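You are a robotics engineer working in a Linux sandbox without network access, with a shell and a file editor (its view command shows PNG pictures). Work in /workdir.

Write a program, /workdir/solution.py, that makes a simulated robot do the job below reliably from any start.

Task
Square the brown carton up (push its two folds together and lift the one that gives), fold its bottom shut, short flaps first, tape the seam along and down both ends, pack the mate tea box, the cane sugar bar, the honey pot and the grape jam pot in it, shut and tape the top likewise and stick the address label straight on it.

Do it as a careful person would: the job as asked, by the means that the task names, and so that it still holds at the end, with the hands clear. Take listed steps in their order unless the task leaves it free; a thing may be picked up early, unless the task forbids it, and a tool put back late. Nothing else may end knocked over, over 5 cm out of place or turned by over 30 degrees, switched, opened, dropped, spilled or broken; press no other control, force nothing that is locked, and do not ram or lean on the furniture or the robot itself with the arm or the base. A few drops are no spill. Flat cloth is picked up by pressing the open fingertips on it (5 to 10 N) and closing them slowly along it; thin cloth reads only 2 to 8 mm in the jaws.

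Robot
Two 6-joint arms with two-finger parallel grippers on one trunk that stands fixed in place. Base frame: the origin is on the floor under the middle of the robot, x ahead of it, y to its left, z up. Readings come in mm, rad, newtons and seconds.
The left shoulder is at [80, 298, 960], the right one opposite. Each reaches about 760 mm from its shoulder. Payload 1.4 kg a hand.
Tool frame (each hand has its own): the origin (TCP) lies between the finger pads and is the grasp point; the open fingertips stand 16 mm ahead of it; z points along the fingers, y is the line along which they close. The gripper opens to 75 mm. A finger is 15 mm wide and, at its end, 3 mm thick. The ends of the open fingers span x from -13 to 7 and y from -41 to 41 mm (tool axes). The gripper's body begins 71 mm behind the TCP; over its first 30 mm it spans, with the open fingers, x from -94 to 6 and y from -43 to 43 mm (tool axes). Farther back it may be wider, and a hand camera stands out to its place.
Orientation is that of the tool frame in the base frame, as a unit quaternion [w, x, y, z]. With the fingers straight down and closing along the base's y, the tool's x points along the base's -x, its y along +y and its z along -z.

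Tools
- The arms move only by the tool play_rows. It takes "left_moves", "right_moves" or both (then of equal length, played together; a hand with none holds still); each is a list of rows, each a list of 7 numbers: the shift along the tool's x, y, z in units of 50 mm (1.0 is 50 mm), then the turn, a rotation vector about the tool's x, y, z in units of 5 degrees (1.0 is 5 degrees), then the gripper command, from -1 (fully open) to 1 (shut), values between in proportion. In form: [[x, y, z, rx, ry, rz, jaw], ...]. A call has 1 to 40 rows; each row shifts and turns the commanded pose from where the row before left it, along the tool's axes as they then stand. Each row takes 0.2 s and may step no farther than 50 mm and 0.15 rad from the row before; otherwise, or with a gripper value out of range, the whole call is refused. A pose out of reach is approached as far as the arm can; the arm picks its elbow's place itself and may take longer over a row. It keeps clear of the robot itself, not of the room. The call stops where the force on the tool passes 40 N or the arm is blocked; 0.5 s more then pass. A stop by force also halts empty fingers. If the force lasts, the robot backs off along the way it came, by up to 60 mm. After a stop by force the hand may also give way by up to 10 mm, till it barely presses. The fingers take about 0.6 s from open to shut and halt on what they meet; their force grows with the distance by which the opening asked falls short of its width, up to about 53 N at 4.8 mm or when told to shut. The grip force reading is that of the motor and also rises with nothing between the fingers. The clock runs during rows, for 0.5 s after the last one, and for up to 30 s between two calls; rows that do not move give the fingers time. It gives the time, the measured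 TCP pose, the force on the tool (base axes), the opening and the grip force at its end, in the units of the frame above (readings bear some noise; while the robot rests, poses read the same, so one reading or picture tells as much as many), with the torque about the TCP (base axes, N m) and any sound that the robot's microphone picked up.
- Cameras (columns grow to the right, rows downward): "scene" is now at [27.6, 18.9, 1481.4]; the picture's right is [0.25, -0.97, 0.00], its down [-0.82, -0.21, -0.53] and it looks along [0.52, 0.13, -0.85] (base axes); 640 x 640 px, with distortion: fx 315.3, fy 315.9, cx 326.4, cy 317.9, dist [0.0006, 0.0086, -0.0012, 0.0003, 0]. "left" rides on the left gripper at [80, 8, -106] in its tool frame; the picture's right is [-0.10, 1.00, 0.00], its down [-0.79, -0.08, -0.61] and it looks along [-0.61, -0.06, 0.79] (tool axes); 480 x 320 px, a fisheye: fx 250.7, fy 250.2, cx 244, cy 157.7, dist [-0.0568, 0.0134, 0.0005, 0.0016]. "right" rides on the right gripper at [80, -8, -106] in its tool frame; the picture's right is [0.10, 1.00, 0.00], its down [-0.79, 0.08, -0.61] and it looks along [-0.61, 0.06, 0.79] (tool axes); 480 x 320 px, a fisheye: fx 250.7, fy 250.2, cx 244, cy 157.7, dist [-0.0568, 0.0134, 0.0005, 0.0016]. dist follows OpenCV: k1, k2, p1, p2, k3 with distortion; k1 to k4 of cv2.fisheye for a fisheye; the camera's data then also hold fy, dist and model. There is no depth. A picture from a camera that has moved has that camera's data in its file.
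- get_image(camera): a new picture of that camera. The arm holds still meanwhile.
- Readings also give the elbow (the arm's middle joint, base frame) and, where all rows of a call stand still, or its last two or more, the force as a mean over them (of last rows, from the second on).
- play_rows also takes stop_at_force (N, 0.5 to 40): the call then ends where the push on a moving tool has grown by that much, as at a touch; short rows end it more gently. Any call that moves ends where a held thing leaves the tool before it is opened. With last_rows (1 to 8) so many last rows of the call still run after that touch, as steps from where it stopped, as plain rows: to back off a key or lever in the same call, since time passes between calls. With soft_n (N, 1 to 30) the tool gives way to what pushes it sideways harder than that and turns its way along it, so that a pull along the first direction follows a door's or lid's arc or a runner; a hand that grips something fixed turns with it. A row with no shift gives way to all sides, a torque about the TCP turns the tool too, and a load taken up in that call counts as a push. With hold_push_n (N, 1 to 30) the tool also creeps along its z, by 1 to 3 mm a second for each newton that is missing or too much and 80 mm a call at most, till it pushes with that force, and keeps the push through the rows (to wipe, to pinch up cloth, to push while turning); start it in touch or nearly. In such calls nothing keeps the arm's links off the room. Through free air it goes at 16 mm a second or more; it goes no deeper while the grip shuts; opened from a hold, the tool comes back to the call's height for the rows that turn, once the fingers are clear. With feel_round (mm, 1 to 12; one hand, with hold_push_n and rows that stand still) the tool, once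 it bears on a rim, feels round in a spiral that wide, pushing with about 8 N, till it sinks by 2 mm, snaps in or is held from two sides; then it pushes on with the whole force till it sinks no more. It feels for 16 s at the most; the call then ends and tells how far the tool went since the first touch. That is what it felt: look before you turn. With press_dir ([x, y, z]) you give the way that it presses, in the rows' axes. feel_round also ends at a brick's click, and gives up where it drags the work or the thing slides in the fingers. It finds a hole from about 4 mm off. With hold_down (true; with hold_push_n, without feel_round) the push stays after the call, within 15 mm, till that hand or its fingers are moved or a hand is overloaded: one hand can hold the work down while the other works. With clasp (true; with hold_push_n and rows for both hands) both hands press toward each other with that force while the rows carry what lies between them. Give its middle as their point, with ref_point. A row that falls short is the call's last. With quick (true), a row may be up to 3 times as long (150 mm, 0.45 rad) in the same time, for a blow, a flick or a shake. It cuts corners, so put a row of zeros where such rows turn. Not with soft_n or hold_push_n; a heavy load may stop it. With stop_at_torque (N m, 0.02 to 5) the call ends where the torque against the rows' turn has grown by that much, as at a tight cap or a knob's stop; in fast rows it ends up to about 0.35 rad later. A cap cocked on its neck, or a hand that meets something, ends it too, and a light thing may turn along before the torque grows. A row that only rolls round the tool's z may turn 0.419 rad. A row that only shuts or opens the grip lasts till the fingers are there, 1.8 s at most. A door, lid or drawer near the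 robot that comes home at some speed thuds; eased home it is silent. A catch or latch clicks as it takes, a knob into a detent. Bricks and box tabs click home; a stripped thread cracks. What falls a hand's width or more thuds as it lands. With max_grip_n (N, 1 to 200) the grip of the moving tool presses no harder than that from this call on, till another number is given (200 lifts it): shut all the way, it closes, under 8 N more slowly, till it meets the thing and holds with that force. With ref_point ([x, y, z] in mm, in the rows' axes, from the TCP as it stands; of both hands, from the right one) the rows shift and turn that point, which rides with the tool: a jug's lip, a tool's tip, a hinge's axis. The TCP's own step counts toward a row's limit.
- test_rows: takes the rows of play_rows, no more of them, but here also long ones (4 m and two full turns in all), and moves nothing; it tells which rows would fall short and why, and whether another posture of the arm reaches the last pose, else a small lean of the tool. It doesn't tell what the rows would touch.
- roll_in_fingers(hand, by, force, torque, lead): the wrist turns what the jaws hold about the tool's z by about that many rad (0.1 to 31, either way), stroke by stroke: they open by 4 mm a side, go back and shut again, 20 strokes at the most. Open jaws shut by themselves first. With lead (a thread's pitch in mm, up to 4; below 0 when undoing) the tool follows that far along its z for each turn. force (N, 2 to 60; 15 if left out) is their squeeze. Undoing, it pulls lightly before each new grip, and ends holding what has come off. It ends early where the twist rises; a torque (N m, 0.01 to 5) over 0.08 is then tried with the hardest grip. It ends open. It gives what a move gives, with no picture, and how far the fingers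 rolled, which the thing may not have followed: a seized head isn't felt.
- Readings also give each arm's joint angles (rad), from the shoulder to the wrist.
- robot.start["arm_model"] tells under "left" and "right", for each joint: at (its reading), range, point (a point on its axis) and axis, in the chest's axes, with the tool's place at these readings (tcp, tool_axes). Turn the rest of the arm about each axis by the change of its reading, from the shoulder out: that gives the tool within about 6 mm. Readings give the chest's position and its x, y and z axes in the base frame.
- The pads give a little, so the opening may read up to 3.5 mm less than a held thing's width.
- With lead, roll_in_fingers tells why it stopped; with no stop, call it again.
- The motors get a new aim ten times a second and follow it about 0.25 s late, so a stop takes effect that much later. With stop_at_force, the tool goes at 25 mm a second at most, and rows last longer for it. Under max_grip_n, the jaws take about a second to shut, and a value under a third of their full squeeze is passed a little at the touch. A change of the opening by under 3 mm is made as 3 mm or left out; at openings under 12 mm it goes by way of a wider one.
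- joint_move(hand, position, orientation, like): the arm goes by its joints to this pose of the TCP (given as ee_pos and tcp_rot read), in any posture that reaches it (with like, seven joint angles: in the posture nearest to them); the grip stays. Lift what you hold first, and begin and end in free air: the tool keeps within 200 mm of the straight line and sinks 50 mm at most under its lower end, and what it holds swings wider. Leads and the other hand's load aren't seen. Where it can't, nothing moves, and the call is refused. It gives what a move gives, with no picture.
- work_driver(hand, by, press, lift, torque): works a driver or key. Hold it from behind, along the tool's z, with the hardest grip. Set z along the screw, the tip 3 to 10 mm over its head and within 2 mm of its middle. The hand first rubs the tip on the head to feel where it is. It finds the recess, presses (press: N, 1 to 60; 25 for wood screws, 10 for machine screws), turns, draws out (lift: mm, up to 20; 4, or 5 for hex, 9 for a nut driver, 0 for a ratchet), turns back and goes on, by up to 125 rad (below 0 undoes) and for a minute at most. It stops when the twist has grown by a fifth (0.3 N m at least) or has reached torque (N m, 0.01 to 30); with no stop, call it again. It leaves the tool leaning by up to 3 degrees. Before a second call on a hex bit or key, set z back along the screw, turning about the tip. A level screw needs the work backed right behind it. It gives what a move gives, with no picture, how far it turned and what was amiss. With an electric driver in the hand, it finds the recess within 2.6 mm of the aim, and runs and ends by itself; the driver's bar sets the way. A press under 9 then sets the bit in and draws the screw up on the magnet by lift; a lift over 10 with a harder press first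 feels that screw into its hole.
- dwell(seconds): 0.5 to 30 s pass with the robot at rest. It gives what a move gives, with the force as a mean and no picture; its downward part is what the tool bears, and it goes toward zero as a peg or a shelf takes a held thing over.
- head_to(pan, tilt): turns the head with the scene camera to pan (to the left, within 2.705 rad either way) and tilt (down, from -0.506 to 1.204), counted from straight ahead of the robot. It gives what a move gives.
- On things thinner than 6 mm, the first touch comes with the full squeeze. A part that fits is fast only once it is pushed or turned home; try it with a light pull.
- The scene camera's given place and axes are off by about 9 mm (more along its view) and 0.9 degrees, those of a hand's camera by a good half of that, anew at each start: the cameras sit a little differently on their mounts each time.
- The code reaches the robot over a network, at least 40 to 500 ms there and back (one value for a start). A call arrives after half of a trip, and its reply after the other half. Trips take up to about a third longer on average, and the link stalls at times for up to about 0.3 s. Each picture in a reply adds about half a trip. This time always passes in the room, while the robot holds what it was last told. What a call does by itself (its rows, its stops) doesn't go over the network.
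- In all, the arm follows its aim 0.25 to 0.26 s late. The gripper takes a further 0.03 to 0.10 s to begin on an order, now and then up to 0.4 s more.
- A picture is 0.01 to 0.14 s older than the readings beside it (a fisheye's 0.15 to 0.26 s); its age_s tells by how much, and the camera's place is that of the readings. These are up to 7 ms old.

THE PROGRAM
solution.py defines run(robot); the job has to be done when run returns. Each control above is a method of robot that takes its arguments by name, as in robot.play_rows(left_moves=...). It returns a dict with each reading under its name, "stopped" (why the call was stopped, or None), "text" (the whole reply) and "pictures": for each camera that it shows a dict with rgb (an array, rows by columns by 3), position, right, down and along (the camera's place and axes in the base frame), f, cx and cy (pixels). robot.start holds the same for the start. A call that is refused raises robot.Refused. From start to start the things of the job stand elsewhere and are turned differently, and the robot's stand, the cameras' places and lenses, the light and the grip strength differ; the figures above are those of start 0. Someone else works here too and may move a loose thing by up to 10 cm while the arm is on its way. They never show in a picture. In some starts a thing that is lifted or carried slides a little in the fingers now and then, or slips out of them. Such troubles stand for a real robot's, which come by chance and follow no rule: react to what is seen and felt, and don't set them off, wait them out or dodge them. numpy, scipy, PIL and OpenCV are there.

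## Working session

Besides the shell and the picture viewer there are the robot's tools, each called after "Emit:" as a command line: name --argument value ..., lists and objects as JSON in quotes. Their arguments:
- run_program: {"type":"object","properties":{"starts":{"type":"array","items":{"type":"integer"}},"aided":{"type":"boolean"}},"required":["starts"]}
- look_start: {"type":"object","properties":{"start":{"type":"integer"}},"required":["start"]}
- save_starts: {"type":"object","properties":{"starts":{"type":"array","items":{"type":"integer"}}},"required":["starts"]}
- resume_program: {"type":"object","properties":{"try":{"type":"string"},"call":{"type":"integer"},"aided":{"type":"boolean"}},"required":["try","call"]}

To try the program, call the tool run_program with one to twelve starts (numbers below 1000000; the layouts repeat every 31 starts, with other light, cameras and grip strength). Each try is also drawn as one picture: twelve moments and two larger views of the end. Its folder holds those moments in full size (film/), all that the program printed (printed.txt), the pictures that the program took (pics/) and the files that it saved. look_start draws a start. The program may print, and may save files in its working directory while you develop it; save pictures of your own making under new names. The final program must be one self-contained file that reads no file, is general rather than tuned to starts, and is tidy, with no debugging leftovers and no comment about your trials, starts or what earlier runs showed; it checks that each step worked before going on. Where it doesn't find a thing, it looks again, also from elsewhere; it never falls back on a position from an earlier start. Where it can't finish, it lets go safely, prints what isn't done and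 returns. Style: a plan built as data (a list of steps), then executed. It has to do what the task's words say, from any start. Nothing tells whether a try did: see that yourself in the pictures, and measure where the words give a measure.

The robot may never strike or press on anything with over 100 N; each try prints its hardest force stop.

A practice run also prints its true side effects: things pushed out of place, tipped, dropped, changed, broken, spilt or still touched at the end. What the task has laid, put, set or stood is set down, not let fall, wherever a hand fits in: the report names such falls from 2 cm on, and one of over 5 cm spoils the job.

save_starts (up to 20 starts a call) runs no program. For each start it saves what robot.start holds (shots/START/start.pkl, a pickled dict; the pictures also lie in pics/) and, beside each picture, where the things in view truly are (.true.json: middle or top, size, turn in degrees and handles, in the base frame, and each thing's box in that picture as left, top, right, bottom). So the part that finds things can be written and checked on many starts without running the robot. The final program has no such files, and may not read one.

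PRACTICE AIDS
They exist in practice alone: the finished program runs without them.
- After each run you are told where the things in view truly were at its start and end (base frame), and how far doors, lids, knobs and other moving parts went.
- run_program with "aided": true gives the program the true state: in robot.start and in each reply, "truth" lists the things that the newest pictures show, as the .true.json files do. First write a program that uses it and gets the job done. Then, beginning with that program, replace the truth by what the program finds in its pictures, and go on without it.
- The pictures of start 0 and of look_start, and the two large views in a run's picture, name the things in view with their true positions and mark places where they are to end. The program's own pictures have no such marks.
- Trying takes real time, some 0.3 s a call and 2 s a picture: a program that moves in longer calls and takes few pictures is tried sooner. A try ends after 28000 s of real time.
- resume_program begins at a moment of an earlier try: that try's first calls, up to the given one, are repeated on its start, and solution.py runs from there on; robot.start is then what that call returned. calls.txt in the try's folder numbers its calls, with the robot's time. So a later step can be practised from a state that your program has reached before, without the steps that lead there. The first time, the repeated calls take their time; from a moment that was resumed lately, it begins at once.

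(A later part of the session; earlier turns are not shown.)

```bash
cd /workdir; cat src/20_arm.py src/40_things.py; cat dev/harness.py; cat src/80_plan.py
```

```text
# ---------------------------------------------------------------- arm model

HANDS = ("left", "right")
SIDE = {"left": 1, "right": -1}
OTHER = {"left": "right", "right": "left"}
UPPER_ARM, FOREARM, FOREARM_BEND, WRIST_LINK = 264.0, np.hypot(245, 60), np.arctan2(60, 245), 74.0
WRIST_TO_TCP = vec(44, 0, 166.3)
JOINT_LOW = vec(-2.58, -1.535, 0.035, -1.535, -1.535, -2.059)
JOINT_HIGH = vec(2.58, 2.059, 3.054, 1.535, 1.535, 2.059)
STIFFNESS = vec(80, 80, 80, 10, 10, 10)
FRICTION = vec(0.5, 0.8, 0.8, 0.1, 0.08, 0.08)
TIP = vec(-3, 0, 16)
FULL_OPENING = 75.0
TRUNK = [Box((0, 0, 724), (348, 888, 312)), Box((0, 0, 1200), (70, 70, 700)),
         Balls(np.array([(46.0, -300, 953), (46, 300, 953)]), vec(85, 85))]

FINGER_BALLS = np.array([(x, y, z, r) for xs, y, z, r in (
    ((-9, 3), 2, 12, 3.5), ((-17, -8, 1), 4, -4, 6), ((-27, -15, -2), 7, -25, 9), ((-40, -22, -7), 13, -52, 14))
    for x in xs], float)
PALM_BALLS = np.array([(x, y, -82, 14) for x in (-80, -55, -30, -8) for y in (-31, 0, 31)] + [
    (-44, 0, -110, 30), (-44, 0, -140, 30), (-44, 0, -170, 32), (0, 0, -131, 10), (20, 0, -128, 10), (40, 0, -125, 10),
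    (60, 0, -122, 10), (90, 0, -116, 20)], float)
TIPS, FINGERS = 4, 2 * len(FINGER_BALLS)


# The joints truly stand off their readings by OFFSET, and each arm's base by SHIFT; set_offset gives both.
OFFSET = {hand: np.zeros(6) for hand in HANDS}
SHIFT = {hand: np.zeros(3) for hand in HANDS}
HOME = vec(0, 25, 85, 70, 0, 0) * DEG


def set_offset(hand, offset):
    """The arm is mounted so that its offsets do not move the tool in the home posture."""
    OFFSET[hand], SHIFT[hand] = offset, forward(hand, HOME)[0] - forward(hand, HOME + offset)[0]


def misreading(hand, q):
    """How far the joints are from their readings, with what the links bend more than in the home posture."""
    def levers(q):
        (shoulder, elbow, wrist, centre), (base, _, _, axes) = links(hand, q)
        return (centre + axes @ vec(10, 0, 66) - np.array([shoulder, elbow, wrist])) @ base[:, 0]

    return OFFSET[hand] + np.r_[0, (levers(q) - levers(HOME)) * vec(3, -2, 6) * DEG / 1000, 0, 0]


def arm_base(hand):
    return vec(60, 300 * SIDE[hand], 960) + SHIFT[hand]


def links(hand, q):
    """Shoulder, elbow, wrist and wrist centre, and the frames after joints 1, 4, 5 and 6."""
    q = np.asarray(q, float) / DEG
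    base = rot_z(q[..., 0])
    shoulder = arm_base(hand) + base @ vec(20, 0, 0)
    elbow = shoulder + base @ rot_y(q[..., 1]) @ vec(0, 0, UPPER_ARM)
    fore = base @ rot_y(q[..., 1] + q[..., 2] - 90)
    wrist = elbow + fore @ vec(245, 0, 60)
    pitched = fore @ rot_y(q[..., 3])
    centre = wrist + pitched @ vec(WRIST_LINK, 0, 0)
    yawed = pitched @ rot_z(q[..., 4])
    return (shoulder, elbow, wrist, centre), (base, pitched, yawed, yawed @ rot_x(q[..., 5]) @ rot_y(90))


def forward(hand, q):
    points, frames = links(hand, q)
    return points[3] + frames[3] @ WRIST_TO_TCP, frames[3]


def place_of(hand, q, at=TIP):
    point, axes = forward(hand, q)
    return point + axes @ at


def inverse(hand, point, axes, at=TIP):
    """Joint angles that bring the tool's point `at` to a pose, and their margin to the limits (degrees)."""
    c = point - axes @ (WRIST_TO_TCP + at) - arm_base(hand)
    q0 = np.arctan2(c[..., 1], c[..., 0])
    m = rot_z(-q0 / DEG) @ axes @ rot_y(-90)
    q4 = np.arcsin(np.clip(m[..., 1, 0], -1, 1))
    pitch = np.arctan2(-m[..., 2, 0], m[..., 0, 0])
    rest = rot_z(-q4 / DEG) @ rot_y(-pitch / DEG) @ m
    q5 = np.arctan2(rest[..., 2, 1], rest[..., 1, 1])
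    out = np.hypot(c[..., 0], c[..., 1]) - 20 - WRIST_LINK * np.cos(pitch)
    up = c[..., 2] + WRIST_LINK * np.sin(pitch)
    span = np.hypot(out, up)
    bend = np.arccos(np.clip((span ** 2 - UPPER_ARM ** 2 - FOREARM ** 2) / (2 * UPPER_ARM * FOREARM), -1, 1))
    q1 = np.arctan2(out, up) - np.arctan2(FOREARM * np.sin(bend), UPPER_ARM + FOREARM * np.cos(bend))
    q2 = bend + FOREARM_BEND
    q = np.stack([q0, q1, q2, pitch - q1 - q2 + np.pi / 2, q4, q5], -1)
    return q, np.minimum(joint_margin(q - OFFSET[hand]), (UPPER_ARM + FOREARM - 4 - span) * 0.6)


def nearest(hand, point, axes, at=TIP):
    """As inverse, but the attitude gives way where the wrist is at its limits."""
    for _ in range(8):
        q = within_reach(hand, inverse(hand, point, axes, at)[0], 3)
        axes = forward(hand, q)[1]
    return q


def within_reach(hand, q, margin=1.5):
    low, high = JOINT_LOW + (vec(0, 0, 23, 0, 0, 0) + margin) * DEG, JOINT_HIGH - margin * DEG
    return np.clip(q, low + OFFSET[hand], high + OFFSET[hand])


def backed(hand, q, by):
    point, axes = forward(hand, q)
    return nearest(hand, point + axes @ TIP + by, axes)


def touching(point, normal, axes):
    """Where the middle of the shut fingertips is when they touch a face at this point."""
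    return point + normal * (np.abs(normal @ axes) @ vec(8, 2.5, 0))[..., None]


def joint_margin(q):
    return np.minimum(q - JOINT_LOW, JOINT_HIGH - q).min(-1) / DEG


def jacobian(hand, q, point):
    """Speed (m/rad) of a point that rides with the tool, above the tool's rate of turn."""
    (shoulder, elbow, wrist, centre), (base, pitched, yawed, _) = links(hand, q)
    origins = np.array([arm_base(hand), shoulder, elbow, wrist, centre, centre])
    axes = np.array([Z, base[:, 1], base[:, 1], base[:, 1], pitched[:, 2], yawed[:, 0]])
    return np.vstack([np.cross(axes, point - origins).T / 1000, axes.T])


def loaded(hand, q, force, at=TIP):
    """The joint command under which the soft arm stands at q and pushes with this force."""
    point, axes = forward(hand, q)
    return q + jacobian(hand, q, point + axes @ at)[:3].T @ force / STIFFNESS


def body(hand, q, opening, extra=None):
    """Centres and radii of spheres that fill the fingers, the hand, what it holds and the arm."""
    fingers = np.repeat(FINGER_BALLS, 2, axis=0)
    fingers[:, 1] = (fingers[:, 1] + opening / 2) * np.tile([1, -1], len(FINGER_BALLS))
    tool = np.vstack([fingers, PALM_BALLS] + ([] if extra is None else [extra]))
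    (shoulder, elbow, wrist, centre), (_, pitched, _, axes) = links(hand, q)
    riding = centre[..., None, :] + (tool[:, :3] + WRIST_TO_TCP) @ np.swapaxes(axes, -1, -2)
    arm = [centre + 45 * pitched[..., 2], centre + pitched @ vec(5, 0, 76), wrist + 25 * pitched[..., 2], wrist]
    arm += [wrist + (elbow - wrist) * t for t in (0.25, 0.5, 0.75, 1)]
    arm += [elbow + (shoulder - elbow) * t for t in (0.25, 0.5)]
    return np.concatenate([riding, np.stack(arm, -2)], -2), np.r_[tool[:, 3], 34, 34, 36, 38, 40, 42, 45, 50, 50, 50]


def clearance(hand, q, opening, obstacles, extra=None):
    centres, radii = body(hand, q, opening, extra)
    least = np.full(centres.shape[:-2], 200.0)
    for obstacle in obstacles:
        gap = obstacle.distance(centres) - radii
        least = np.minimum(least, gap[..., obstacle.work:].min(-1))
    for part in TRUNK:
        least = np.minimum(least, (part.distance(centres) - radii)[..., :-2].min(-1))
    return least


def strain(margin, gap, roomy=22):
    """How poor a posture is: 0 with ample room, 1 with little, over 20 out of reach or in collision."""
    return (np.maximum(0, 1 - margin / 14) ** 2 * 2 + 40 * (margin < 2.5) + 10 * np.maximum(0, -margin)
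            + np.maximum(0, 1 - gap / roomy) ** 2 * 3 + 20 * (gap < 0))


class Path:
    """The easiest joint path through stations of (points, attitudes to choose from, obstacles, dislike).

    A rigid path makes the same choice at every station. Its strain is that of its worst posture."""

    def __init__(self, hand, stations, opening=0, at=TIP, extra=None, stride=35, roomy=22, rigid=False):
        self.hand, self.opening, self.extra = hand, opening, extra
        solved = [inverse(hand, point, axes.reshape(-1, 3, 3), at) for point, axes, _, _ in stations]
        least = np.min([margin for _, margin in solved], axis=0) if rigid else None
        layers = []
        for (q, margin), (_, _, obstacles, dislike) in zip(solved, stations):
            reach = least if rigid else margin
            keep = np.flatnonzero(reach >= min(2.5, reach.max()))
            cost = strain(margin[keep], clearance(hand, q[keep], opening, obstacles, extra), roomy)
            layers.append((q[keep], keep, cost, cost + (dislike + np.zeros(len(q)))[keep]))
        total, back = layers[0][3], []
        for (before, *_), (q, _, _, cost) in zip(layers, layers[1:]):
            if rigid:
                back.append(np.arange(len(q)))
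                total = total + cost + 30 * (np.abs(q - before).max(-1) > stride * DEG)
            else:
                jump = np.abs(q[:, None] - before[None]).max(-1) / DEG / stride
                through = total + jump ** 2 + 30 * (jump > 1)
                back.append(through.argmin(1))
                total = through.min(1) + cost
        picks = [int(total.argmin())]
        for step in back[::-1]:
            picks.insert(0, step[picks[0]])
        self.q = np.array([layer[0][i] for layer, i in zip(layers, picks)])
        self.picks = [int(layer[1][i]) for layer, i in zip(layers, picks)]
        self.cost = total.min() / len(layers)
        self.strain = max(layer[2][i] for layer, i in zip(layers, picks))
        self.strain += 30 * (np.abs(np.diff(self.q, axis=0)) > stride * DEG).any()

    def balls(self, index):
        centres, radii = body(self.hand, self.q[index], self.opening, self.extra)
        return Balls(centres, radii + 6)


def pair_paths(stations, **options):
    """Paths for both hands through their stations that also keep the arms apart."""
    def beside(hand, other):
        return Path(hand, [(point, axes, obstacles + [other.balls(i)], dislike) for i, (point, axes, obstacles, dislike)
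                           in enumerate(stations[hand])], **options)

    pairs = []
    for first in HANDS:
        second = beside(OTHER[first], Path(first, stations[first], **options))
        pairs.append({first: beside(first, second), OTHER[first]: second})
        pairs[-1][OTHER[first]] = beside(OTHER[first], pairs[-1][first])
    return min(pairs, key=lambda pair: sum(path.strain + path.cost for path in pair.values()))


# ---------------------------------------------------------------- the things of the job

TABLE = 740.0
LENGTH, WIDTH, HEIGHT, FLAP, CARD = 224.0, 154.0, 101.0, 75.0, 4.0
GYRATION = 130.0
GOODS = {"tea": (95, 52, 42), "sugar": (80, 48, 36), "honey": (52, 52, 46), "jam": (52, 52, 46)}
POTS = ("honey", "jam")


def solids(name, pose):
    """The obstacles that a thing makes at this x, y and yaw."""
    axes = rot_z(pose[2])

    def at(x, y, z):
        return vec(*pose[:2], TABLE) + axes @ vec(x, y, z)

    if name in POTS:
        return [Can(at(0, 0, 23), 26, 46)]
    if name in GOODS:
        return [Box(at(0, 0, GOODS[name][2] / 2), GOODS[name], axes)]
    return {"label": [Box(at(26, 0, 37), (118, 120, 75), axes), Box(at(0, 0, 74), (114, 76, 2), axes)],
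            "gun": [Can(at(0, 0, 29), 53, 58), Box(at(-121, -32, 24), (122, 24, 48), axes),
                    Box(at(-60, -30, 29), (50, 50, 58), axes), Box(at(85, -32, 28), (100, 28, 56), axes @ rot_z(-38))],
            "leaflet": [Box(at(92, 0, 120), (50, 430, 330), axes @ rot_y(30))]}[name]


class Bench(list):
    """The obstacles that these things make on a table with this near edge and these sides."""

    def __init__(self, poses, near, right, left):
        super().__init__(solid for name, pose in poses.items() for solid in solids(name, pose))
        self.near, self.right, self.left = near, right, left

    def crowding(self, carton, roomy, inset=0):
        """How poor a place is for the carton, whose middle has to be `inset` from the table's edge."""
        return strain(90, carton.room(self), roomy) + 30 * (carton.centre[0] < self.near + inset)


class Carton:
    """The carton: its middle, its axes (x along the long walls, z through the ends) and its corner angle.

    Flap angles count from open (0) to shut (90), for the ends +z and -z and the walls +x, -x, +y and -y."""

    def __init__(self, centre, axes, upper=(0, 0, 0, 0), lower=(0, 0, 0, 0), corner=90):
        self.centre, self.axes, self.corner = np.asarray(centre, float), axes, corner
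        self.upper, self.lower = list(upper), list(lower)

    def but(self, **changes):
        return Carton(**{**vars(self), **changes})

    def folded(self, angles):
        """The same carton with the upper flaps of this dict at their angles."""
        return self.but(upper=[angles.get(index, angle) for index, angle in enumerate(self.upper)])

    def half_round(self, axis):
        """The same carton, described in axes that are turned half round their x (0) or z (2)."""
        if axis == 2:
            order = (1, 0, 3, 2)
            return Carton(self.centre, self.axes @ rot_z(180), *[[end[k] for k in order] for end in (self.upper, self.lower)], self.corner)
        order = (0, 1, 3, 2)
        return Carton(self.centre, self.axes @ rot_x(180), *[[end[k] for k in order] for end in (self.lower, self.upper)], 180 - self.corner)

    def facing(self):
        """The same carton, described so that its wall 3 is the nearer long one."""
        return self.half_round(2) if self.axes[:, 0] @ heading(-45) < 0 else self

    def place(self, x=0.0, y=0.0, z=0.0):
        return self.centre + np.stack(np.broadcast_arrays(x, y, z), -1) @ self.axes.T

    def wall(self, index):
        """Middle, outward normal and width of a wall."""
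        sign, across = (1, -1)[index % 2], self.axes @ heading(self.corner)
        if index < 2:
            return self.centre + sign * self.axes[:, 0] * LENGTH / 2, sign * np.cross(across, self.axes[:, 2]), WIDTH
        return self.centre + sign * across * WIDTH / 2, sign * self.axes[:, 1], LENGTH

    def flap(self, index, angle, end=1):
        """Middle of the hinge, direction from it to the free edge and outward normal of a flap."""
        middle, normal, _ = self.wall(index)
        up, cos, sin = self.axes[:, 2] * end, np.cos(angle * DEG), np.sin(angle * DEG)
        return middle + up * (HEIGHT / 2 - CARD * (index < 2)), up * cos - normal * sin, normal * cos + up * sin

    def boxes(self, work=(), skip=(), by=TIPS):
        """The panels as obstacles. Walls are numbered 0 to 3, upper flaps 4 to 7 and lower flaps 8 to 11."""
        parts = []
        for index in range(4):
            middle, normal, width = self.wall(index)
            parts.append((middle, normal, self.axes[:, 2], width + CARD, HEIGHT))
        for end, angles in ((1, self.upper), (-1, self.lower)):
            for index, angle in enumerate(angles):
                hinge, along, normal = self.flap(index, angle, end)
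                parts.append((hinge + along * FLAP / 2, normal, along, self.wall(index)[2] - 6, FLAP))
        return [Box(middle, (CARD, width, length), np.column_stack([normal, np.cross(along, normal), along]),
                    by * (k in work)) for k, (middle, normal, along, width, length) in enumerate(parts) if k not in skip]

    def outline(self):
        """Points along the edges of all panels."""
        along = np.linspace(-1, 1, 7)
        rim = np.array([(0, a, b) for a in along for b in (-1, 1)] + [(0, a, 0) for a in (-1, 0, 1)])
        return np.vstack([box.centre + rim * box.half @ box.axes.T for box in self.boxes()])

    def room(self, things):
        points = self.outline()
        return min(thing.distance(points).min() for thing in things)

    def rested(self, above=0.0):
        return self.but(centre=self.centre + Z * (TABLE + CARD / 2 + above - self.outline()[:, 2].min()))


def lying(front, yaw, corner):
    """The carton on the long wall whose middle is at `front`. Its end +z is the bottom."""
    axes = rot_z(yaw) @ rot_x(90)
    return Carton(vec(*front[:2], TABLE + CARD / 2) + axes @ heading(corner) * WIDTH / 2, axes, corner=corner)


def standing(x, y, yaw, **state):
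    return Carton(vec(x, y, 0), rot_z(yaw), **state).rested()


def nudged(flat, spot, inward):
    """The states of the flat carton after each 20 mm that a fingertip pushes its edge at this spot."""
    states = [flat]
    for _ in range(6):
        now = states[-1]
        push = now.axes @ inward
        lever = np.cross(now.axes @ spot, push)[2] / GYRATION
        step = 20 / (1 + lever ** 2)
        states.append(now.but(centre=now.centre + push * step, axes=rot_z(lever * step / GYRATION / DEG) @ now.axes))
    return states


def pitched(tube, angle):
    """The lying tube with its bottom end lifted by this angle."""
    hinge, along, _ = tube.flap(3, 0, -1)
    edge, turn = hinge + along * FLAP, from_rotvec(np.cross(tube.axes[:, 2], Z) * angle * DEG)
    return tube.but(centre=edge + turn @ (tube.centre - edge), axes=turn @ tube.axes)


def carried(first, last, above=15.0):
    """The states of the carton as it is lifted, turned and set down again."""
    turn = to_rotvec(last.axes @ first.axes.T)
    steps = int(max(norm(turn) / (18 * DEG), norm(last.centre - first.centre) / 60, 1)) + 2
    return [first] + [first.but(centre=first.centre + (last.centre - first.centre) * part,
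                                axes=from_rotvec(turn * part) @ first.axes).rested(above)
                      for part in np.linspace(0, 1, steps)] + [last]


def crosswise(carton):
    """The level direction across the carton's long walls that points to the left."""
    return carton.axes[:, 1] * np.sign(carton.axes[1, 1])


def tumbled(first, goal, spot, hanging):
    """The states of the carton as it is lifted at a spot till it hangs at this angle, and rolled down on its next side."""
    feet = np.array([point for point in goal.outline() if point[2] < TABLE + 8])
    edge, falling, rising = feet[(feet @ np.cross(crosswise(goal), Z)).argmin()], [], []
    for angle in np.linspace(hanging, 90, int((90 - hanging) / 12) + 2):
        back = from_rotvec(crosswise(goal) * (angle - 90) * DEG)
        falling.append(goal.but(centre=edge + back @ (goal.centre - edge), axes=back @ goal.axes))
    swing = bearing(crosswise(goal)) - bearing(crosswise(first))
    for part in np.linspace(0, 1, 7):
        axes = rot_z(swing * part) @ from_rotvec(crosswise(first) * hanging * part * DEG) @ first.axes
        place = first.place(*spot) + (falling[0].place(*spot) - first.place(*spot)) * part
        rising.append(first.but(centre=place - axes @ spot, axes=axes).rested(min(14, 30 * part)))
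    return rising + falling


# ---- dev harness (not in the final program)
import pickle, sys, time
np.set_printoptions(precision=1,suppress=True,linewidth=170)
OUT=open('out.txt','w')
def log(*a): print(*a,file=OUT,flush=True)
class Spy:
    def __init__(s,robot):
        s.r=robot; s.start=robot.start; s.T={}; s.n=0; s.calls=[]; s.arms=None; s.snap=None; s.note(robot.start)
        if 'RESUME' in globals(): s.n=RESUME['n']; s.T=RESUME['T']; s.start=dict(RESUME['reply'])
    def note(s,r):
        for t in r.get('truth',[]):
            o=s.T.get(t['name'])
            if o and 'carton' not in t['name'] and 'centre' in t and np.linalg.norm(np.subtract(t['centre'],o['centre']))>7: log('#%d MOVED'%s.n,t['name'],np.round(o['centre']),'->',np.round(t['centre']),t.get('tilt'),'since',o['n'])
        for t in r.get('truth',[]): s.T[t['name'].replace('brown carton ','')]=dict(t,n=s.n)
    def __getattr__(s,name):
        def f(**kw):
            r=getattr(s.r,name)(**kw); s.n+=1; s.note(r); a=s.arms
            last=r if 'left_ee_pos' in r else a.reply
            s.calls.append(dict(n=s.n,name=name,kw=kw if name!='play_rows' else list(kw),T=dict(s.T),pictures=r.get('pictures'),truth=r.get('truth'),aim=dict(a.aim),asked=dict(a.asked),
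                reply={k:v for k,v in last.items() if k not in('text','pictures','truth')},snap=s.snap and s.snap()))
            if r.get('stopped'): log('#%d STOP'%s.n,r['stopped'][:200])
            for k in r:
                if 'out of reach' in k: log('#%d SHORT'%s.n,k[:5],r[k][:120])
            return r
        return f
    def save(s): pickle.dump(dict(start=s.r.start,log=s.calls),open('log.pkl','wb'))
def angles(T):
    return ' '.join(''.join(w[0] for w in k.split()[:2])+':%d'%round(v['now']) for k,v in sorted(T.items(),key=lambda kv:kv[0].split()[1:2]+[kv[0]]) if 'now' in v and abs(v['now'])>=1 and k not in('back wall','left wall'))
def state(say='',*hands):
    c=SPY.T.get('brown carton'); a=SPY.arms
    log('#%d'%SPY.n,say,angles(SPY.T),c and (*map(int,c['centre']),int(c['yaw']),c['tilt']),*['%s%s F%s'%(h[0],a.tip(h).round().astype(int),a.push(h)) for h in hands])
def pic(c): return SPY.arms.call('get_image',camera=c)['pictures'][c]
def true_carton(T=None):
    """z axis: toward the bottom flaps, or up when it stands; from the newest truth of any parts"""
    T=T or SPY.T; fl={k:v for k,v in T.items() if k.endswith('flap')}; new=max(v.get('n',0) for v in fl.values())
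    from scipy.optimize import least_squares
    idx={'right':0,'left':1,'back':2,'front':3}
    th=max([(T[k].get('n',0),abs(180*(k[0]=='b')-T[k]['now'])) for k in ('right wall','left wall','back wall') if k in T])[1]
    def build(p):
        ang=lambda e:[T.get('%s %s flap'%(n,e),{'now':0})['now'] for n in idx]
        return Carton(p[:3],from_rotvec(p[3:]),ang('bottom'),ang('top'),th)
    def res(p):
        c=build(p); r=[]
        for k,v in T.items():
            w=k.split(); wt=1 if v.get('n',0)>=new else 1e-3
            if k=='brown carton': r+=list((c.wall(3)[0]-v['centre'])*wt)
            elif w[-1]=='wall': r+=list((c.wall(idx[w[0]])[0]-v['centre'])*wt)
            elif w[-1]=='flap':
                h,d,n=c.flap(idx[w[0]],v['now'],1 if w[1]=='bottom' else -1); r+=list((h-v['pivot'])*wt)+list((h+d*37.5-v['centre'])*wt)
        return np.array(r)
    s=min((least_squares(res,np.r_[450,0,830,to_rotvec(rot_z(y)@r)]) for y in (-80,10,100,190) for r in (rot_x(0),rot_x(90),rot_x(170),rot_y(90),rot_y(-90))),key=lambda s:s.cost)
    c=build(s.x)
    if c.axes[2,2]<-.7: c=Carton(c.centre,c.axes*vec(1,-1,-1),[c.lower[i] for i in (0,1,3,2)],[c.upper[i] for i in (0,1,3,2)],180-th)
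    return c
def cs(c): return 'C%s yaw %.0f up %s corner %.0f U%s L%s'%(c.centre.round().astype(int),bearing(c.axes[:,0]) if abs(c.axes[2,0])<.7 else bearing(c.axes[:,1])-90,(c.axes[:,2]*57.3).round().astype(int),c.corner,np.round(c.upper).astype(int),np.round(c.lower).astype(int))
def see(say='',*hands):
    pic('scene'); a=SPY.arms; c=true_carton(); log('#%d'%SPY.n,say,cs(c),*['%s%s F%s'%(h[0],a.tip(h).round().astype(int),a.push(h)) for h in hands]); return c
def true_obstacles(skip=()):
    o=[Box((700,0,700),(800,1400,80))]
    for n,t in SPY.T.items():
        if 'size' in t and 'centre' in t and n!='brown carton' and n not in skip: o.append(Box(t['centre'],t['size'],rot_z(t['yaw'])))
    return o
NOTES=True
def note(say,*more):
    if not NOTES: return
    if not SPY.T: return
    pic('scene'); a=SPY.arms
    log('#%d'%SPY.n,say,*[round(float(m),1) if isinstance(m,(float,np.floating)) else m for m in more],cs(like(true_carton(),JOB.carton)),*['%s%s F%s'%(h[0],a.tip(h).round().astype(int),a.push(h).round().astype(int)) for h in HANDS if np.abs(a.aimed(h)-parked(h)).max()>.1],a.reply.get('heard',''))
def like(c,e):
    if e is None: return c
    o=[c,c.half_round(0)]
    if max(c.upper+c.lower)>80 and max(e.upper+e.lower)>80 and min(max(e.upper),max(e.lower))<30: o=[k for k in o if (max(k.lower)>80)==(max(e.lower)>80)] or o
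    return max(o+[k.half_round(2) for k in o],key=lambda k:(k.axes*e.axes).sum())
TN={'tea':'mate tea box','sugar':'cane sugar bar','honey':'honey pot','jam':'grape jam pot','label':'address label','gun':'red tape gun'}
def tru(T):
    return {k:vec(*(T[n]['centre']+rot_z(T[n]['yaw'])@vec(28,9.5,0)*(k=='gun'))[:2],T[n]['yaw']+90*(k=='label')) for k,n in TN.items() if n in T}
def perr(k,p,t): d=p-t; d[2]=wrap(d[2],{'gun':360,'label':360,'honey':.01,'jam':.01}.get(k,180)); return d
def errs():
    t=tru(SPY.T); log('err',*['%s%s'%(k[:2],perr(k,p,t[k]).round().astype(int)) for k,p in JOB.poses.items() if k in t])
def cerr(c):
    if not SPY.T: return ''
    t=like(true_carton(),c); return 'ERR %s %.0f %.0f %s'%((c.centre-t.centre).round().astype(int),wrap(bearing(c.axes[:,0])-bearing(t.axes[:,0])),c.corner-t.corner,np.round(vec(*c.upper)-t.upper).astype(int))
_fit=fit_carton
def fit_carton(view,e):
    c,q=_fit(view,e); SPY.calls[-1]['expected']=freeze(e); log('#%d'%SPY.n,'LOOK %.2f'%q,cs(c),cerr(c)); return c,q
def snap():
    import base64; return base64.b64encode(pickle.dumps({k:freeze(v) for k,v in vars(JOB).items() if k not in('arms','eyes')}|{'_load':freeze(JOB.arms.load),'_cal':(dict(OFFSET),JOB.eyes.errors,JOB.eyes.mounts)})).decode()
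def freeze(v):
    if isinstance(v,dict): return {k:freeze(x) for k,x in v.items()}
    if isinstance(v,(list,tuple)): return [freeze(x) for x in v]
    if type(v).__name__ in globals() and hasattr(v,'__dict__'): return {'__c':type(v).__name__,**freeze(vars(v))}
    return v
def thaw(v):
    if isinstance(v,list): return [thaw(x) for x in v]
        d={k:thaw(x) for k,x in v.items() if k!='__c'}
        if '__c' not in v: return d
        o=object.__new__(globals()[v['__c']]); o.__dict__.update(d); return o
    return v
def do(*names):
    for n in names:
        n,*arg=n.split(); t=time.process_time(); getattr(JOB,n)(*arg); SPY.calls[-1]['snap']=snap(); log('== #%d'%SPY.n,n,*arg,'done t=%d cpu %d'%(SPY.arms.reply['time_s'],time.process_time()-t))
def dev_run(robot,main):
    global SPY,JOB
    SPY=Spy(robot); a=Arms(SPY); SPY.arms=a; JOB=Job(a,Eyes(a) if 'RESUME' not in globals() else object.__new__(Eyes)); JOB.eyes.arms=a; SPY.snap=snap
    if 'RESUME' in globals():
        a.aim={h:np.array(v) for h,v in RESUME['aim'].items()}; a.asked=RESUME['asked']
        if RESUME['snap']:
            import base64; d=thaw(pickle.loads(base64.b64decode(RESUME['snap']))); a.load=d.pop('_load'); off,JOB.eyes.errors,JOB.eyes.mounts=d.pop('_cal'); [set_offset(h,off[h]) for h in HANDS]; vars(JOB).update(d)
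    try: main(a)
    except Exception:
        import traceback; log("CRASH",repr(sys.exc_info()[1]),[(f.name,f.lineno) for f in traceback.extract_tb(sys.exc_info()[2])][-4:]); print('CRASH')
    finally: SPY.save()
def run(robot): dev_run(robot,main)
def aim_camera(hand,target,far,obstacles,dirs=None):
    place,att=JOB.eyes.mounts[hand]; hd,tl,ro=grid(range(-180,180,20),(0,10,20),(0,)) if dirs is None else dirs
    A=pointing(hd,tl,0,ro)@from_rotvec(np.cross(att[:,2],Z)/norm(np.cross(att[:,2],Z))*np.arccos(att[2,2]))
    return Path(hand,[(target-(A@att[:,2])*far,A,obstacles,tl/30)],75,at=place)
def rel(say=''):
    pic('scene'); a=SPY.arms; c=like(true_carton(),JOB.carton)
    log('#%d'%SPY.n,say,cs(c).split('corner')[0],*['%s%s F%s'%(h[0],((a.tip(h)-c.centre)@c.axes).round().astype(int),(a.push(h)@c.axes).round().astype(int)) for h in HANDS if np.abs(a.aimed(h)-parked(h)).max()>.1],a.reply.get('heard',''))
def inspect(hand,target,view,far,shoot=True):
    a=SPY.arms; place,att=JOB.eyes.mounts[hand]; ro,u,v=grid(range(0,360,20),(-15,0,15),(-15,0,15))
    z=unit(view); x=unit(np.cross(z,Z+X*.01)); B=np.column_stack([x,np.cross(z,x),z])@rot_x(u)@rot_y(v)@rot_z(ro)
    p=Path(hand,[(target-B[:,:,2]*far,B@att.T,JOB.everything()+[a.balls(OTHER[hand])],(abs(u)+abs(v))/30+(1-B[:,2,1])/2)],75,at=place); log('inspect',p.strain)
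    if p.strain<20: a.travel(hand,p.q[0],JOB.everything(),75); shoot and pic(hand)
def lab(say=''):
    if not SPY.T: return
    pic('scene'); t=SPY.T['address label']; a=SPY.arms; c=like(true_carton(),JOB.carton); log('#%d'%SPY.n,'label',((t['centre']-c.centre)@c.axes).round(),round(wrap(t['yaw']+90-bearing(c.axes[:,0]))),t.get('tilt'),t['n'],'l',((a.tip('left')-c.centre)@c.axes).round(),a.push('left').round(),a.opening('left'),a.reply.get('heard',''))
def packed(name):
    if not SPY.T: return
    t = SPY.T[TN[name]]; c = like(true_carton(), JOB.carton); log("packed", name, ((t["centre"] - c.centre) @ c.axes).round(), round(wrap(t["yaw"] - bearing(c.axes[:, 0]),180)), t.get("tilt"), t["n"])
PLAN = ['survey', 'turn_gun', 'clear_away', 'shift_flat', 'square_up', 'stand_bottom_up', 'true_up', 'fold_short_flaps', 'fold_long_flaps', 'turn_for_taping', 'ready_gun', 'tape', 'put_gun_aside',
        'turn_over', 'ready_for_flaps', 'pack tea', 'pack sugar', 'pack honey', 'pack jam', 'fold_short_flaps', 'fold_long_flaps', 'turn_for_taping', 'ready_gun', 'tape', 'put_gun_aside', 'put_gun_back', 'stick_label', 'smooth_label']
```

```bash
cd /workdir; cat src/55_eyes.py src/64_goods_plans.py src/66_label_plans.py; cat dev/o.sh dev/res.py dev/mk.sh dev/z.py; ls runs | tail -12
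```

```text
# ---------------------------------------------------------------- looking

HEAD = {"pan": 0.0, "tilt": 1.05}
SURVEY_POSTURES = {
    "left": ((17, 24, 118, 16, -58, -52), (-21, 47, 64, 65, -61, -36), (-46, 45, 58, 68, 25, -91),
             (-15, 38, 67, 73, 1, 6), (-57, 51, 64, 68, 34, 101), (0, -29, 156, 15, -17, 106)),
    "right": ((-22, 24, 109, 51, 55, 92), (31, -16, 149, -14, 28, 105), (53, 19, 98, 62, -31, 51),
              (18, 29, 86, 48, -4, -35), (34, 41, 70, 78, -12, -100), (75, 32, 104, 30, -64, -98))}
CAMERA_SPREAD = {"scene": vec(7, 6, 9, 0.55, 0.55, 0.55), **dict.fromkeys(HANDS, vec(4.5, 3.5, 6, 0.3, 0.3, 0.3))}
JOINT_SPREAD, VIEW_SPREAD = vec(0.45, 0.35, 0.5, 2.7, 1.8, 2.5), vec(1.2, 1.2, 1.2, 0.2, 0.2, 0.2)
LANDMARKS = ("flat", "honey", "jam", "label", "tea", "sugar")


class Eyes:
    """Takes pictures and knows how far off the cameras sit on their mounts."""

    def __init__(self, arms):
        self.arms, self.errors, self.mounts = arms, {camera: np.zeros(6) for camera in CAMERA_SPREAD}, {}
        for hand in HANDS:
            view, (point, axes) = View(arms.reply["pictures"][hand]), forward(hand, arms.read(hand))
            self.mounts[hand] = axes.T @ (view.position - point), axes.T @ view.axes

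    def corrected(self, view):
        if view.camera == "scene":
            return view.moved(self.errors["scene"])
        point, axes = forward(view.camera, view.joints + misreading(view.camera, view.joints))
        other, (place, attitude), error = copy.copy(view), self.mounts[view.camera], self.errors[view.camera]
        other.position, other.axes = point + axes @ (place + error[:3]), axes @ from_rotvec(error[3:] * DEG) @ attitude
        return other

    def raw(self, camera):
        view = View(self.arms.call("get_image", camera=camera)["pictures"][camera])
        view.camera = camera
        if camera in HANDS:
            axes = view.axes @ self.mounts[camera][1].T
            view.joints = inverse(camera, view.position + SHIFT[camera] - axes @ self.mounts[camera][0], axes, at=0)[0]
        view.tones = tones_of(self.corrected(view), [self.arms.balls(hand) for hand in HANDS])
        view.shades = np.where(np.isnan(view.tones), np.nan, view.rgb / 100).astype(np.float32)
        return view

    def look(self, camera="scene"):
        return self.corrected(self.raw(camera))

    def calibrate(self, views, poses):
        """Finds the joints' offsets and the cameras' errors with which all views agree on where the things are."""
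        def model(numbers):
            sixes, places = numbers[:-3 * len(poses)].reshape(-1, 6), numbers[-3 * len(poses):].reshape(-1, 3)
            self.errors = dict(zip(CAMERA_SPREAD, sixes))
            for hand, offset in zip(HANDS, sixes[3:]):
                set_offset(hand, offset * DEG)
            seen = [self.corrected(view).moved(change) for view, change in zip(views, [np.zeros(6), *sixes[5:]])]
            return [(seen[k], image, placed(edges, places[n])) for k, n, image, edges in sights]

        spread = np.concatenate([*CAMERA_SPREAD.values(), *[JOINT_SPREAD] * 2, *[VIEW_SPREAD] * (len(views) - 1)])
        numbers = start = np.r_[spread * 0, np.ravel(list(poses.values()))]
        for rough, reaches in ((True, (32, 22, 14, 9, 6, 4)), (False, (3, 2))):
            sights = [(k, n, LOOKS[name].image(view) if rough else view.shades, LOOKS[name].outline(view, pose))
                      for k, view in enumerate(views) for n, (name, pose) in enumerate(poses.items())
                      if name == "flat" or not np.isnan(sample(view.tones, view.project(vec(*pose[:2], TABLE)))).any()]
            numbers, trust = refine(model, start, np.r_[spread, (40, 40, 5) * len(poses)], reaches, first=numbers)
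        model(numbers)
        self.debug = numbers, trust, model
        return trust.mean()

    def carton(self, expected):
        carton, shown = fit_carton(self.look(), expected)
        if shown < 0.6:
            raise Trouble("the carton is not to be seen as it should stand")
        return carton


# ---------------------------------------------------------------- ways of handling the goods

PLACES_IN_CARTON = {"tea": (54, 31), "sugar": (58, -32), "honey": (-70, -19), "jam": (-70, 40)}
GRIP_DEPTH = 18
WORKING_ROOM = Box((520, -10, TABLE), (500, 480, 200))


class Held:
    """One of the goods in a hand whose fingertips are at this point, with these axes."""

    weight = 1.0

    def __init__(self, name, pose, point, axes):
        length, width, height = GOODS[name]
        middles = vec(*pose[:2], TABLE + height / 2) + heading(pose[2]) * np.linspace(-1, 1, 3)[:, None] * (length - width) / 2
        self.balls = np.column_stack([(middles - point) @ axes + TIP, np.full(3, width * 0.62)])
        self.centre = self.balls[1, :3]


def moving_path(name, pose, point, yaw, taking, leaving, high):
    """A hand's path down to one of the goods, and down from `high` to set it at this point and yaw.

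    `taking` and `leaving` are the obstacles at the two places."""
    length, width, height = GOODS[name]
    turns, swings, places = (range(0, 360, 30), (-16, -8, 0), [0]) if name in POTS else ((0, 180), [0], (0, 20))
    turn, half, swing, place, tilt, lean = grid(turns, (0, 180), swings, places, (-20, 0, 15, 25, 30, 35, 40), (-10, -5, 0, 5, 10))
    first, last = rot_z(pose[2] + turn + half), rot_z(yaw) @ rot_x(lean) @ rot_z(half + swing)
    grip, dislike = X * place[:, None] + Z * (height - GRIP_DEPTH), abs(tilt) / 100 + abs(lean) / 30 + place / 100
    starts, ends = vec(*pose[:2], TABLE) + np.einsum("kij,kj->ki", first, grip), point + np.einsum("kij,kj->ki", last, grip)
    first, last = first @ pointing(0, tilt), last @ pointing(0, tilt)
    stations = [(starts - first[:, :, 2] * back + Z * z, first, taking, dislike) for back, z in ((70, 15), (35, 8), (0, 0), (0, 70))]
    stations += [(ends + Z * z, last, leaving, dislike) for z in np.linspace(high, 5, 6)]
    cost, path = easiest(Path(hand, stations, width + 12, stride=360, roomy=12, rigid=True) for hand in HANDS)
    pick = path.picks[0]
    return cost, path, Held(name, pose, starts[pick], first[pick]), vec(*point[:2], yaw)


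def packing_path(name, pose, carton, things):
    """The path that takes one of the goods to its place in the carton."""
    point = carton.place(*PLACES_IN_CARTON[name], CARD - HEIGHT / 2)
    return moving_path(name, pose, point, bearing(carton.axes[:, 0]), FLOOR + things + carton.boxes(),
                       FLOOR + things + carton.boxes(work=range(12), by=FINGERS), HEIGHT + FLAP + 20)


def squaring_room(flat, fixtures):
    """The room that the flat carton and the hands at its folds need, and more if it has to be shifted first."""
    axes = rot_z(bearing(flat.axes[:, 0]))
    if squaring_paths(flat, fixtures)[0] > 5:
        return [Can(flat.centre, 270, 200)]
    return [Box(flat.centre, (410, 290, 200), axes), Box(flat.centre, (600, 120, 200), axes)]


def parking_plan(name, pose, things, reserved, carton):
    """Takes one of the goods to a spot outside the reserved room, from which it can be packed in this carton."""
    spots = np.column_stack(grid(np.arange(things.near + 55, 680, 25), np.arange(things.right + 60, things.left - 60, 25), [TABLE]))
    room = np.min([thing.distance(spots + Z * 20) for thing in things + reserved], axis=0) - GOODS[name][0] / 2
    dislike = strain(90, room, 45) + norm(spots[:, :2] - pose[:2]) / 250 + abs(spots[:, 0] - 480) / 400

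    def plan(index, turn):
        spot = spots[index]
        yaw = bearing(spot - arm_base(HANDS[int(spot[1] < 0)])) + turn
        cost, *rest = moving_path(name, pose, spot, yaw, FLOOR + things, FLOOR + things, 70)
        return (cost + dislike[index] + (cost < 20 and packing_path(name, vec(*spot[:2], yaw), carton, things)[0] / 2), *rest)

    return cheapest((plan(index, turn) for index in dislike.argsort() for turn in ([0] if name in POTS else (0, -45, 45))), 4, 12)
# ---------------------------------------------------------------- ways of handling the label
# Its stops tell how far the fingertips are behind and above their grip on the label, and their tilt.

LABEL_SIZE, FEEDER_TOP, LABEL_ASIDE = (114, 76), TABLE + 75, 28
PEELING = ((54, 11, 78), (22, 2, 78), (0, 0, 78), (0, 9, 78), (4, 26, 78), (19, 46, 78), (40, 71, 78))
STICKING = ((0, 100, 72), (-3, 65, 72), (-3, 45, 72), (-2, 25, 70), (0, 10, 68), (0, 4, 66), (9, 5, 66), (22, 6, 66),
            (42, 15, 66), (50, 60, 66))


class HeldLabel:
    """The room that the label takes as it droops from the fingertips."""

    weight, centre = 0.0, TIP
    balls = np.array([(x, 0, z, 30) for x in (-15, 15) for z in (50, 90)], float)


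def label_path(pose, carton, obstacles):
    """A hand's path that peels the label off by its free end and lays it on the carton, far end first."""
    swing, roll, less = grid(range(-75, 76, 15), (90, 270), (0, 8, 16, 24))
    grip = np.column_stack([np.full(len(swing), -43), -swing * 0.3, np.zeros(len(swing))])
    dislike, near = (swing / 30) ** 2 + less / 10, obstacles + carton.boxes(work=range(4, 8), by=FINGERS)

    def stations(middle, yaw, stops, less):
        return [(middle + grip @ rot_z(yaw).T - heading(yaw + swing) * back + Z * high,
                 pointing(yaw + swing, tilt - less, 0, roll), near, dislike) for back, high, tilt in stops]

    both = (stations(vec(*pose[:2], FEEDER_TOP - 1), pose[2], PEELING, less)
            + stations(carton.place(0, LABEL_ASIDE, TOP), bearing(carton.axes[:, 0]), STICKING, 0))
    return easiest(Path(hand, both, 14, stride=360, roomy=10, rigid=True) for hand in HANDS)


def wiping_path(pose, carton, obstacles):
    """The shut fingertips stroke the label along its length, lane by lane."""
    tilt, roll = grid((0, 15, 30, 45), (90, 270))
    axes, near = pointing(pose[2], tilt, 0, roll), obstacles + carton.boxes(work=range(4, 8))
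    stations = [(vec(*pose[:2], carton.centre[2] + TOP + high) + rot_z(pose[2]) @ vec(x, y, 0), axes, near, abs(tilt - 15) / 30)
                for y in (-9, 9, 27, -27) for x, high in ((48, 16), (48, 0), (-52, 0), (-52, 16))]
    return easiest(Path(hand, stations, 0, roomy=10, rigid=True) for hand in HANDS)
#!/bin/bash
# o.sh [nruns] [lines] [grep]
cd /workdir; for P in $(ls -dt runs/* | head -n ${1:-1} | sort); do echo "--- $P"; grep -v '^found' $P/out.txt | grep -E "${3:-.}" | sed -E 's/ L\[[^]]*\]//; s/ +/ /g; s/\[ /[/g' | cut -c1-${W:-170} | tail -n ${2:-60}; done
#!/usr/bin/env python3
"""res.py try call -> python source restoring the commanded state"""
import sys,pickle,glob,numpy as np
n,*st=sys.argv[1].split('_'); t=glob.glob(f'/workdir/runs/{int(n):03d}_'+('start'+st[0]+'*' if st else '*'))[0]; L=pickle.load(open(t+'/log.pkl','rb'))
e=[x for x in L['log'] if x['n']==int(sys.argv[2])][0]
if 'cmd' in e: e.update(aim=e['cmd'],asked={h:(1-j)*37.5 for h,j in e['jaw'].items()},reply=e['last'])
print('RESUME=',repr(dict(n=e['n'],aim={h:v.tolist() for h,v in e['aim'].items()},asked={h:float(v) for h,v in e['asked'].items()},reply=e['reply'],T=e['T'],snap=e.get('snap'))))
#!/bin/bash
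# mk.sh files... : src + harness + files + stdin -> solution.py
cd /workdir; (cat src/*.py dev/harness.py "$@"; cat) > solution.py; python3 -m py_compile solution.py; date +%T
"""z.py cols half width  run_start:n,n,n ... : scene crops round the carton"""
from vis import *
import sys
ims=[]; cols,half,width=map(int,sys.argv[1:4])
for a in sys.argv[4:]:
    r,ns=a.split(':'); n,s=r.split('_'); L=RUN(int(n),s)
    for k in map(int,ns.split(',')):
        e=[e for e in L if e['pictures'] and e['n']<=k][-1]; cam=list(e['pictures'])[0]; v=View(e['pictures'][cam]); im=v.rgb
        if cam=='scene':
            d=SNAP(e); u=v.project(d['carton'].centre+Z*30).astype(int); im=im[max(0,u[1]-half):u[1]+half,max(0,u[0]-half):u[0]+half]
        im=cv2.resize(np.ascontiguousarray(im),None,fx=width/im.shape[1],fy=width/im.shape[1],interpolation=cv2.INTER_CUBIC); cv2.putText(im,'%s #%d'%(r,e['n']),(3,14),0,.5,(255,255,0),1); ims.append(im)
mont(ims,cols)
090_start9
091_start9
092_start9
093_start9
094_start9
095_start9
096_start0
096_start1
096_start10
096_start13
096_start17
096_start5
```

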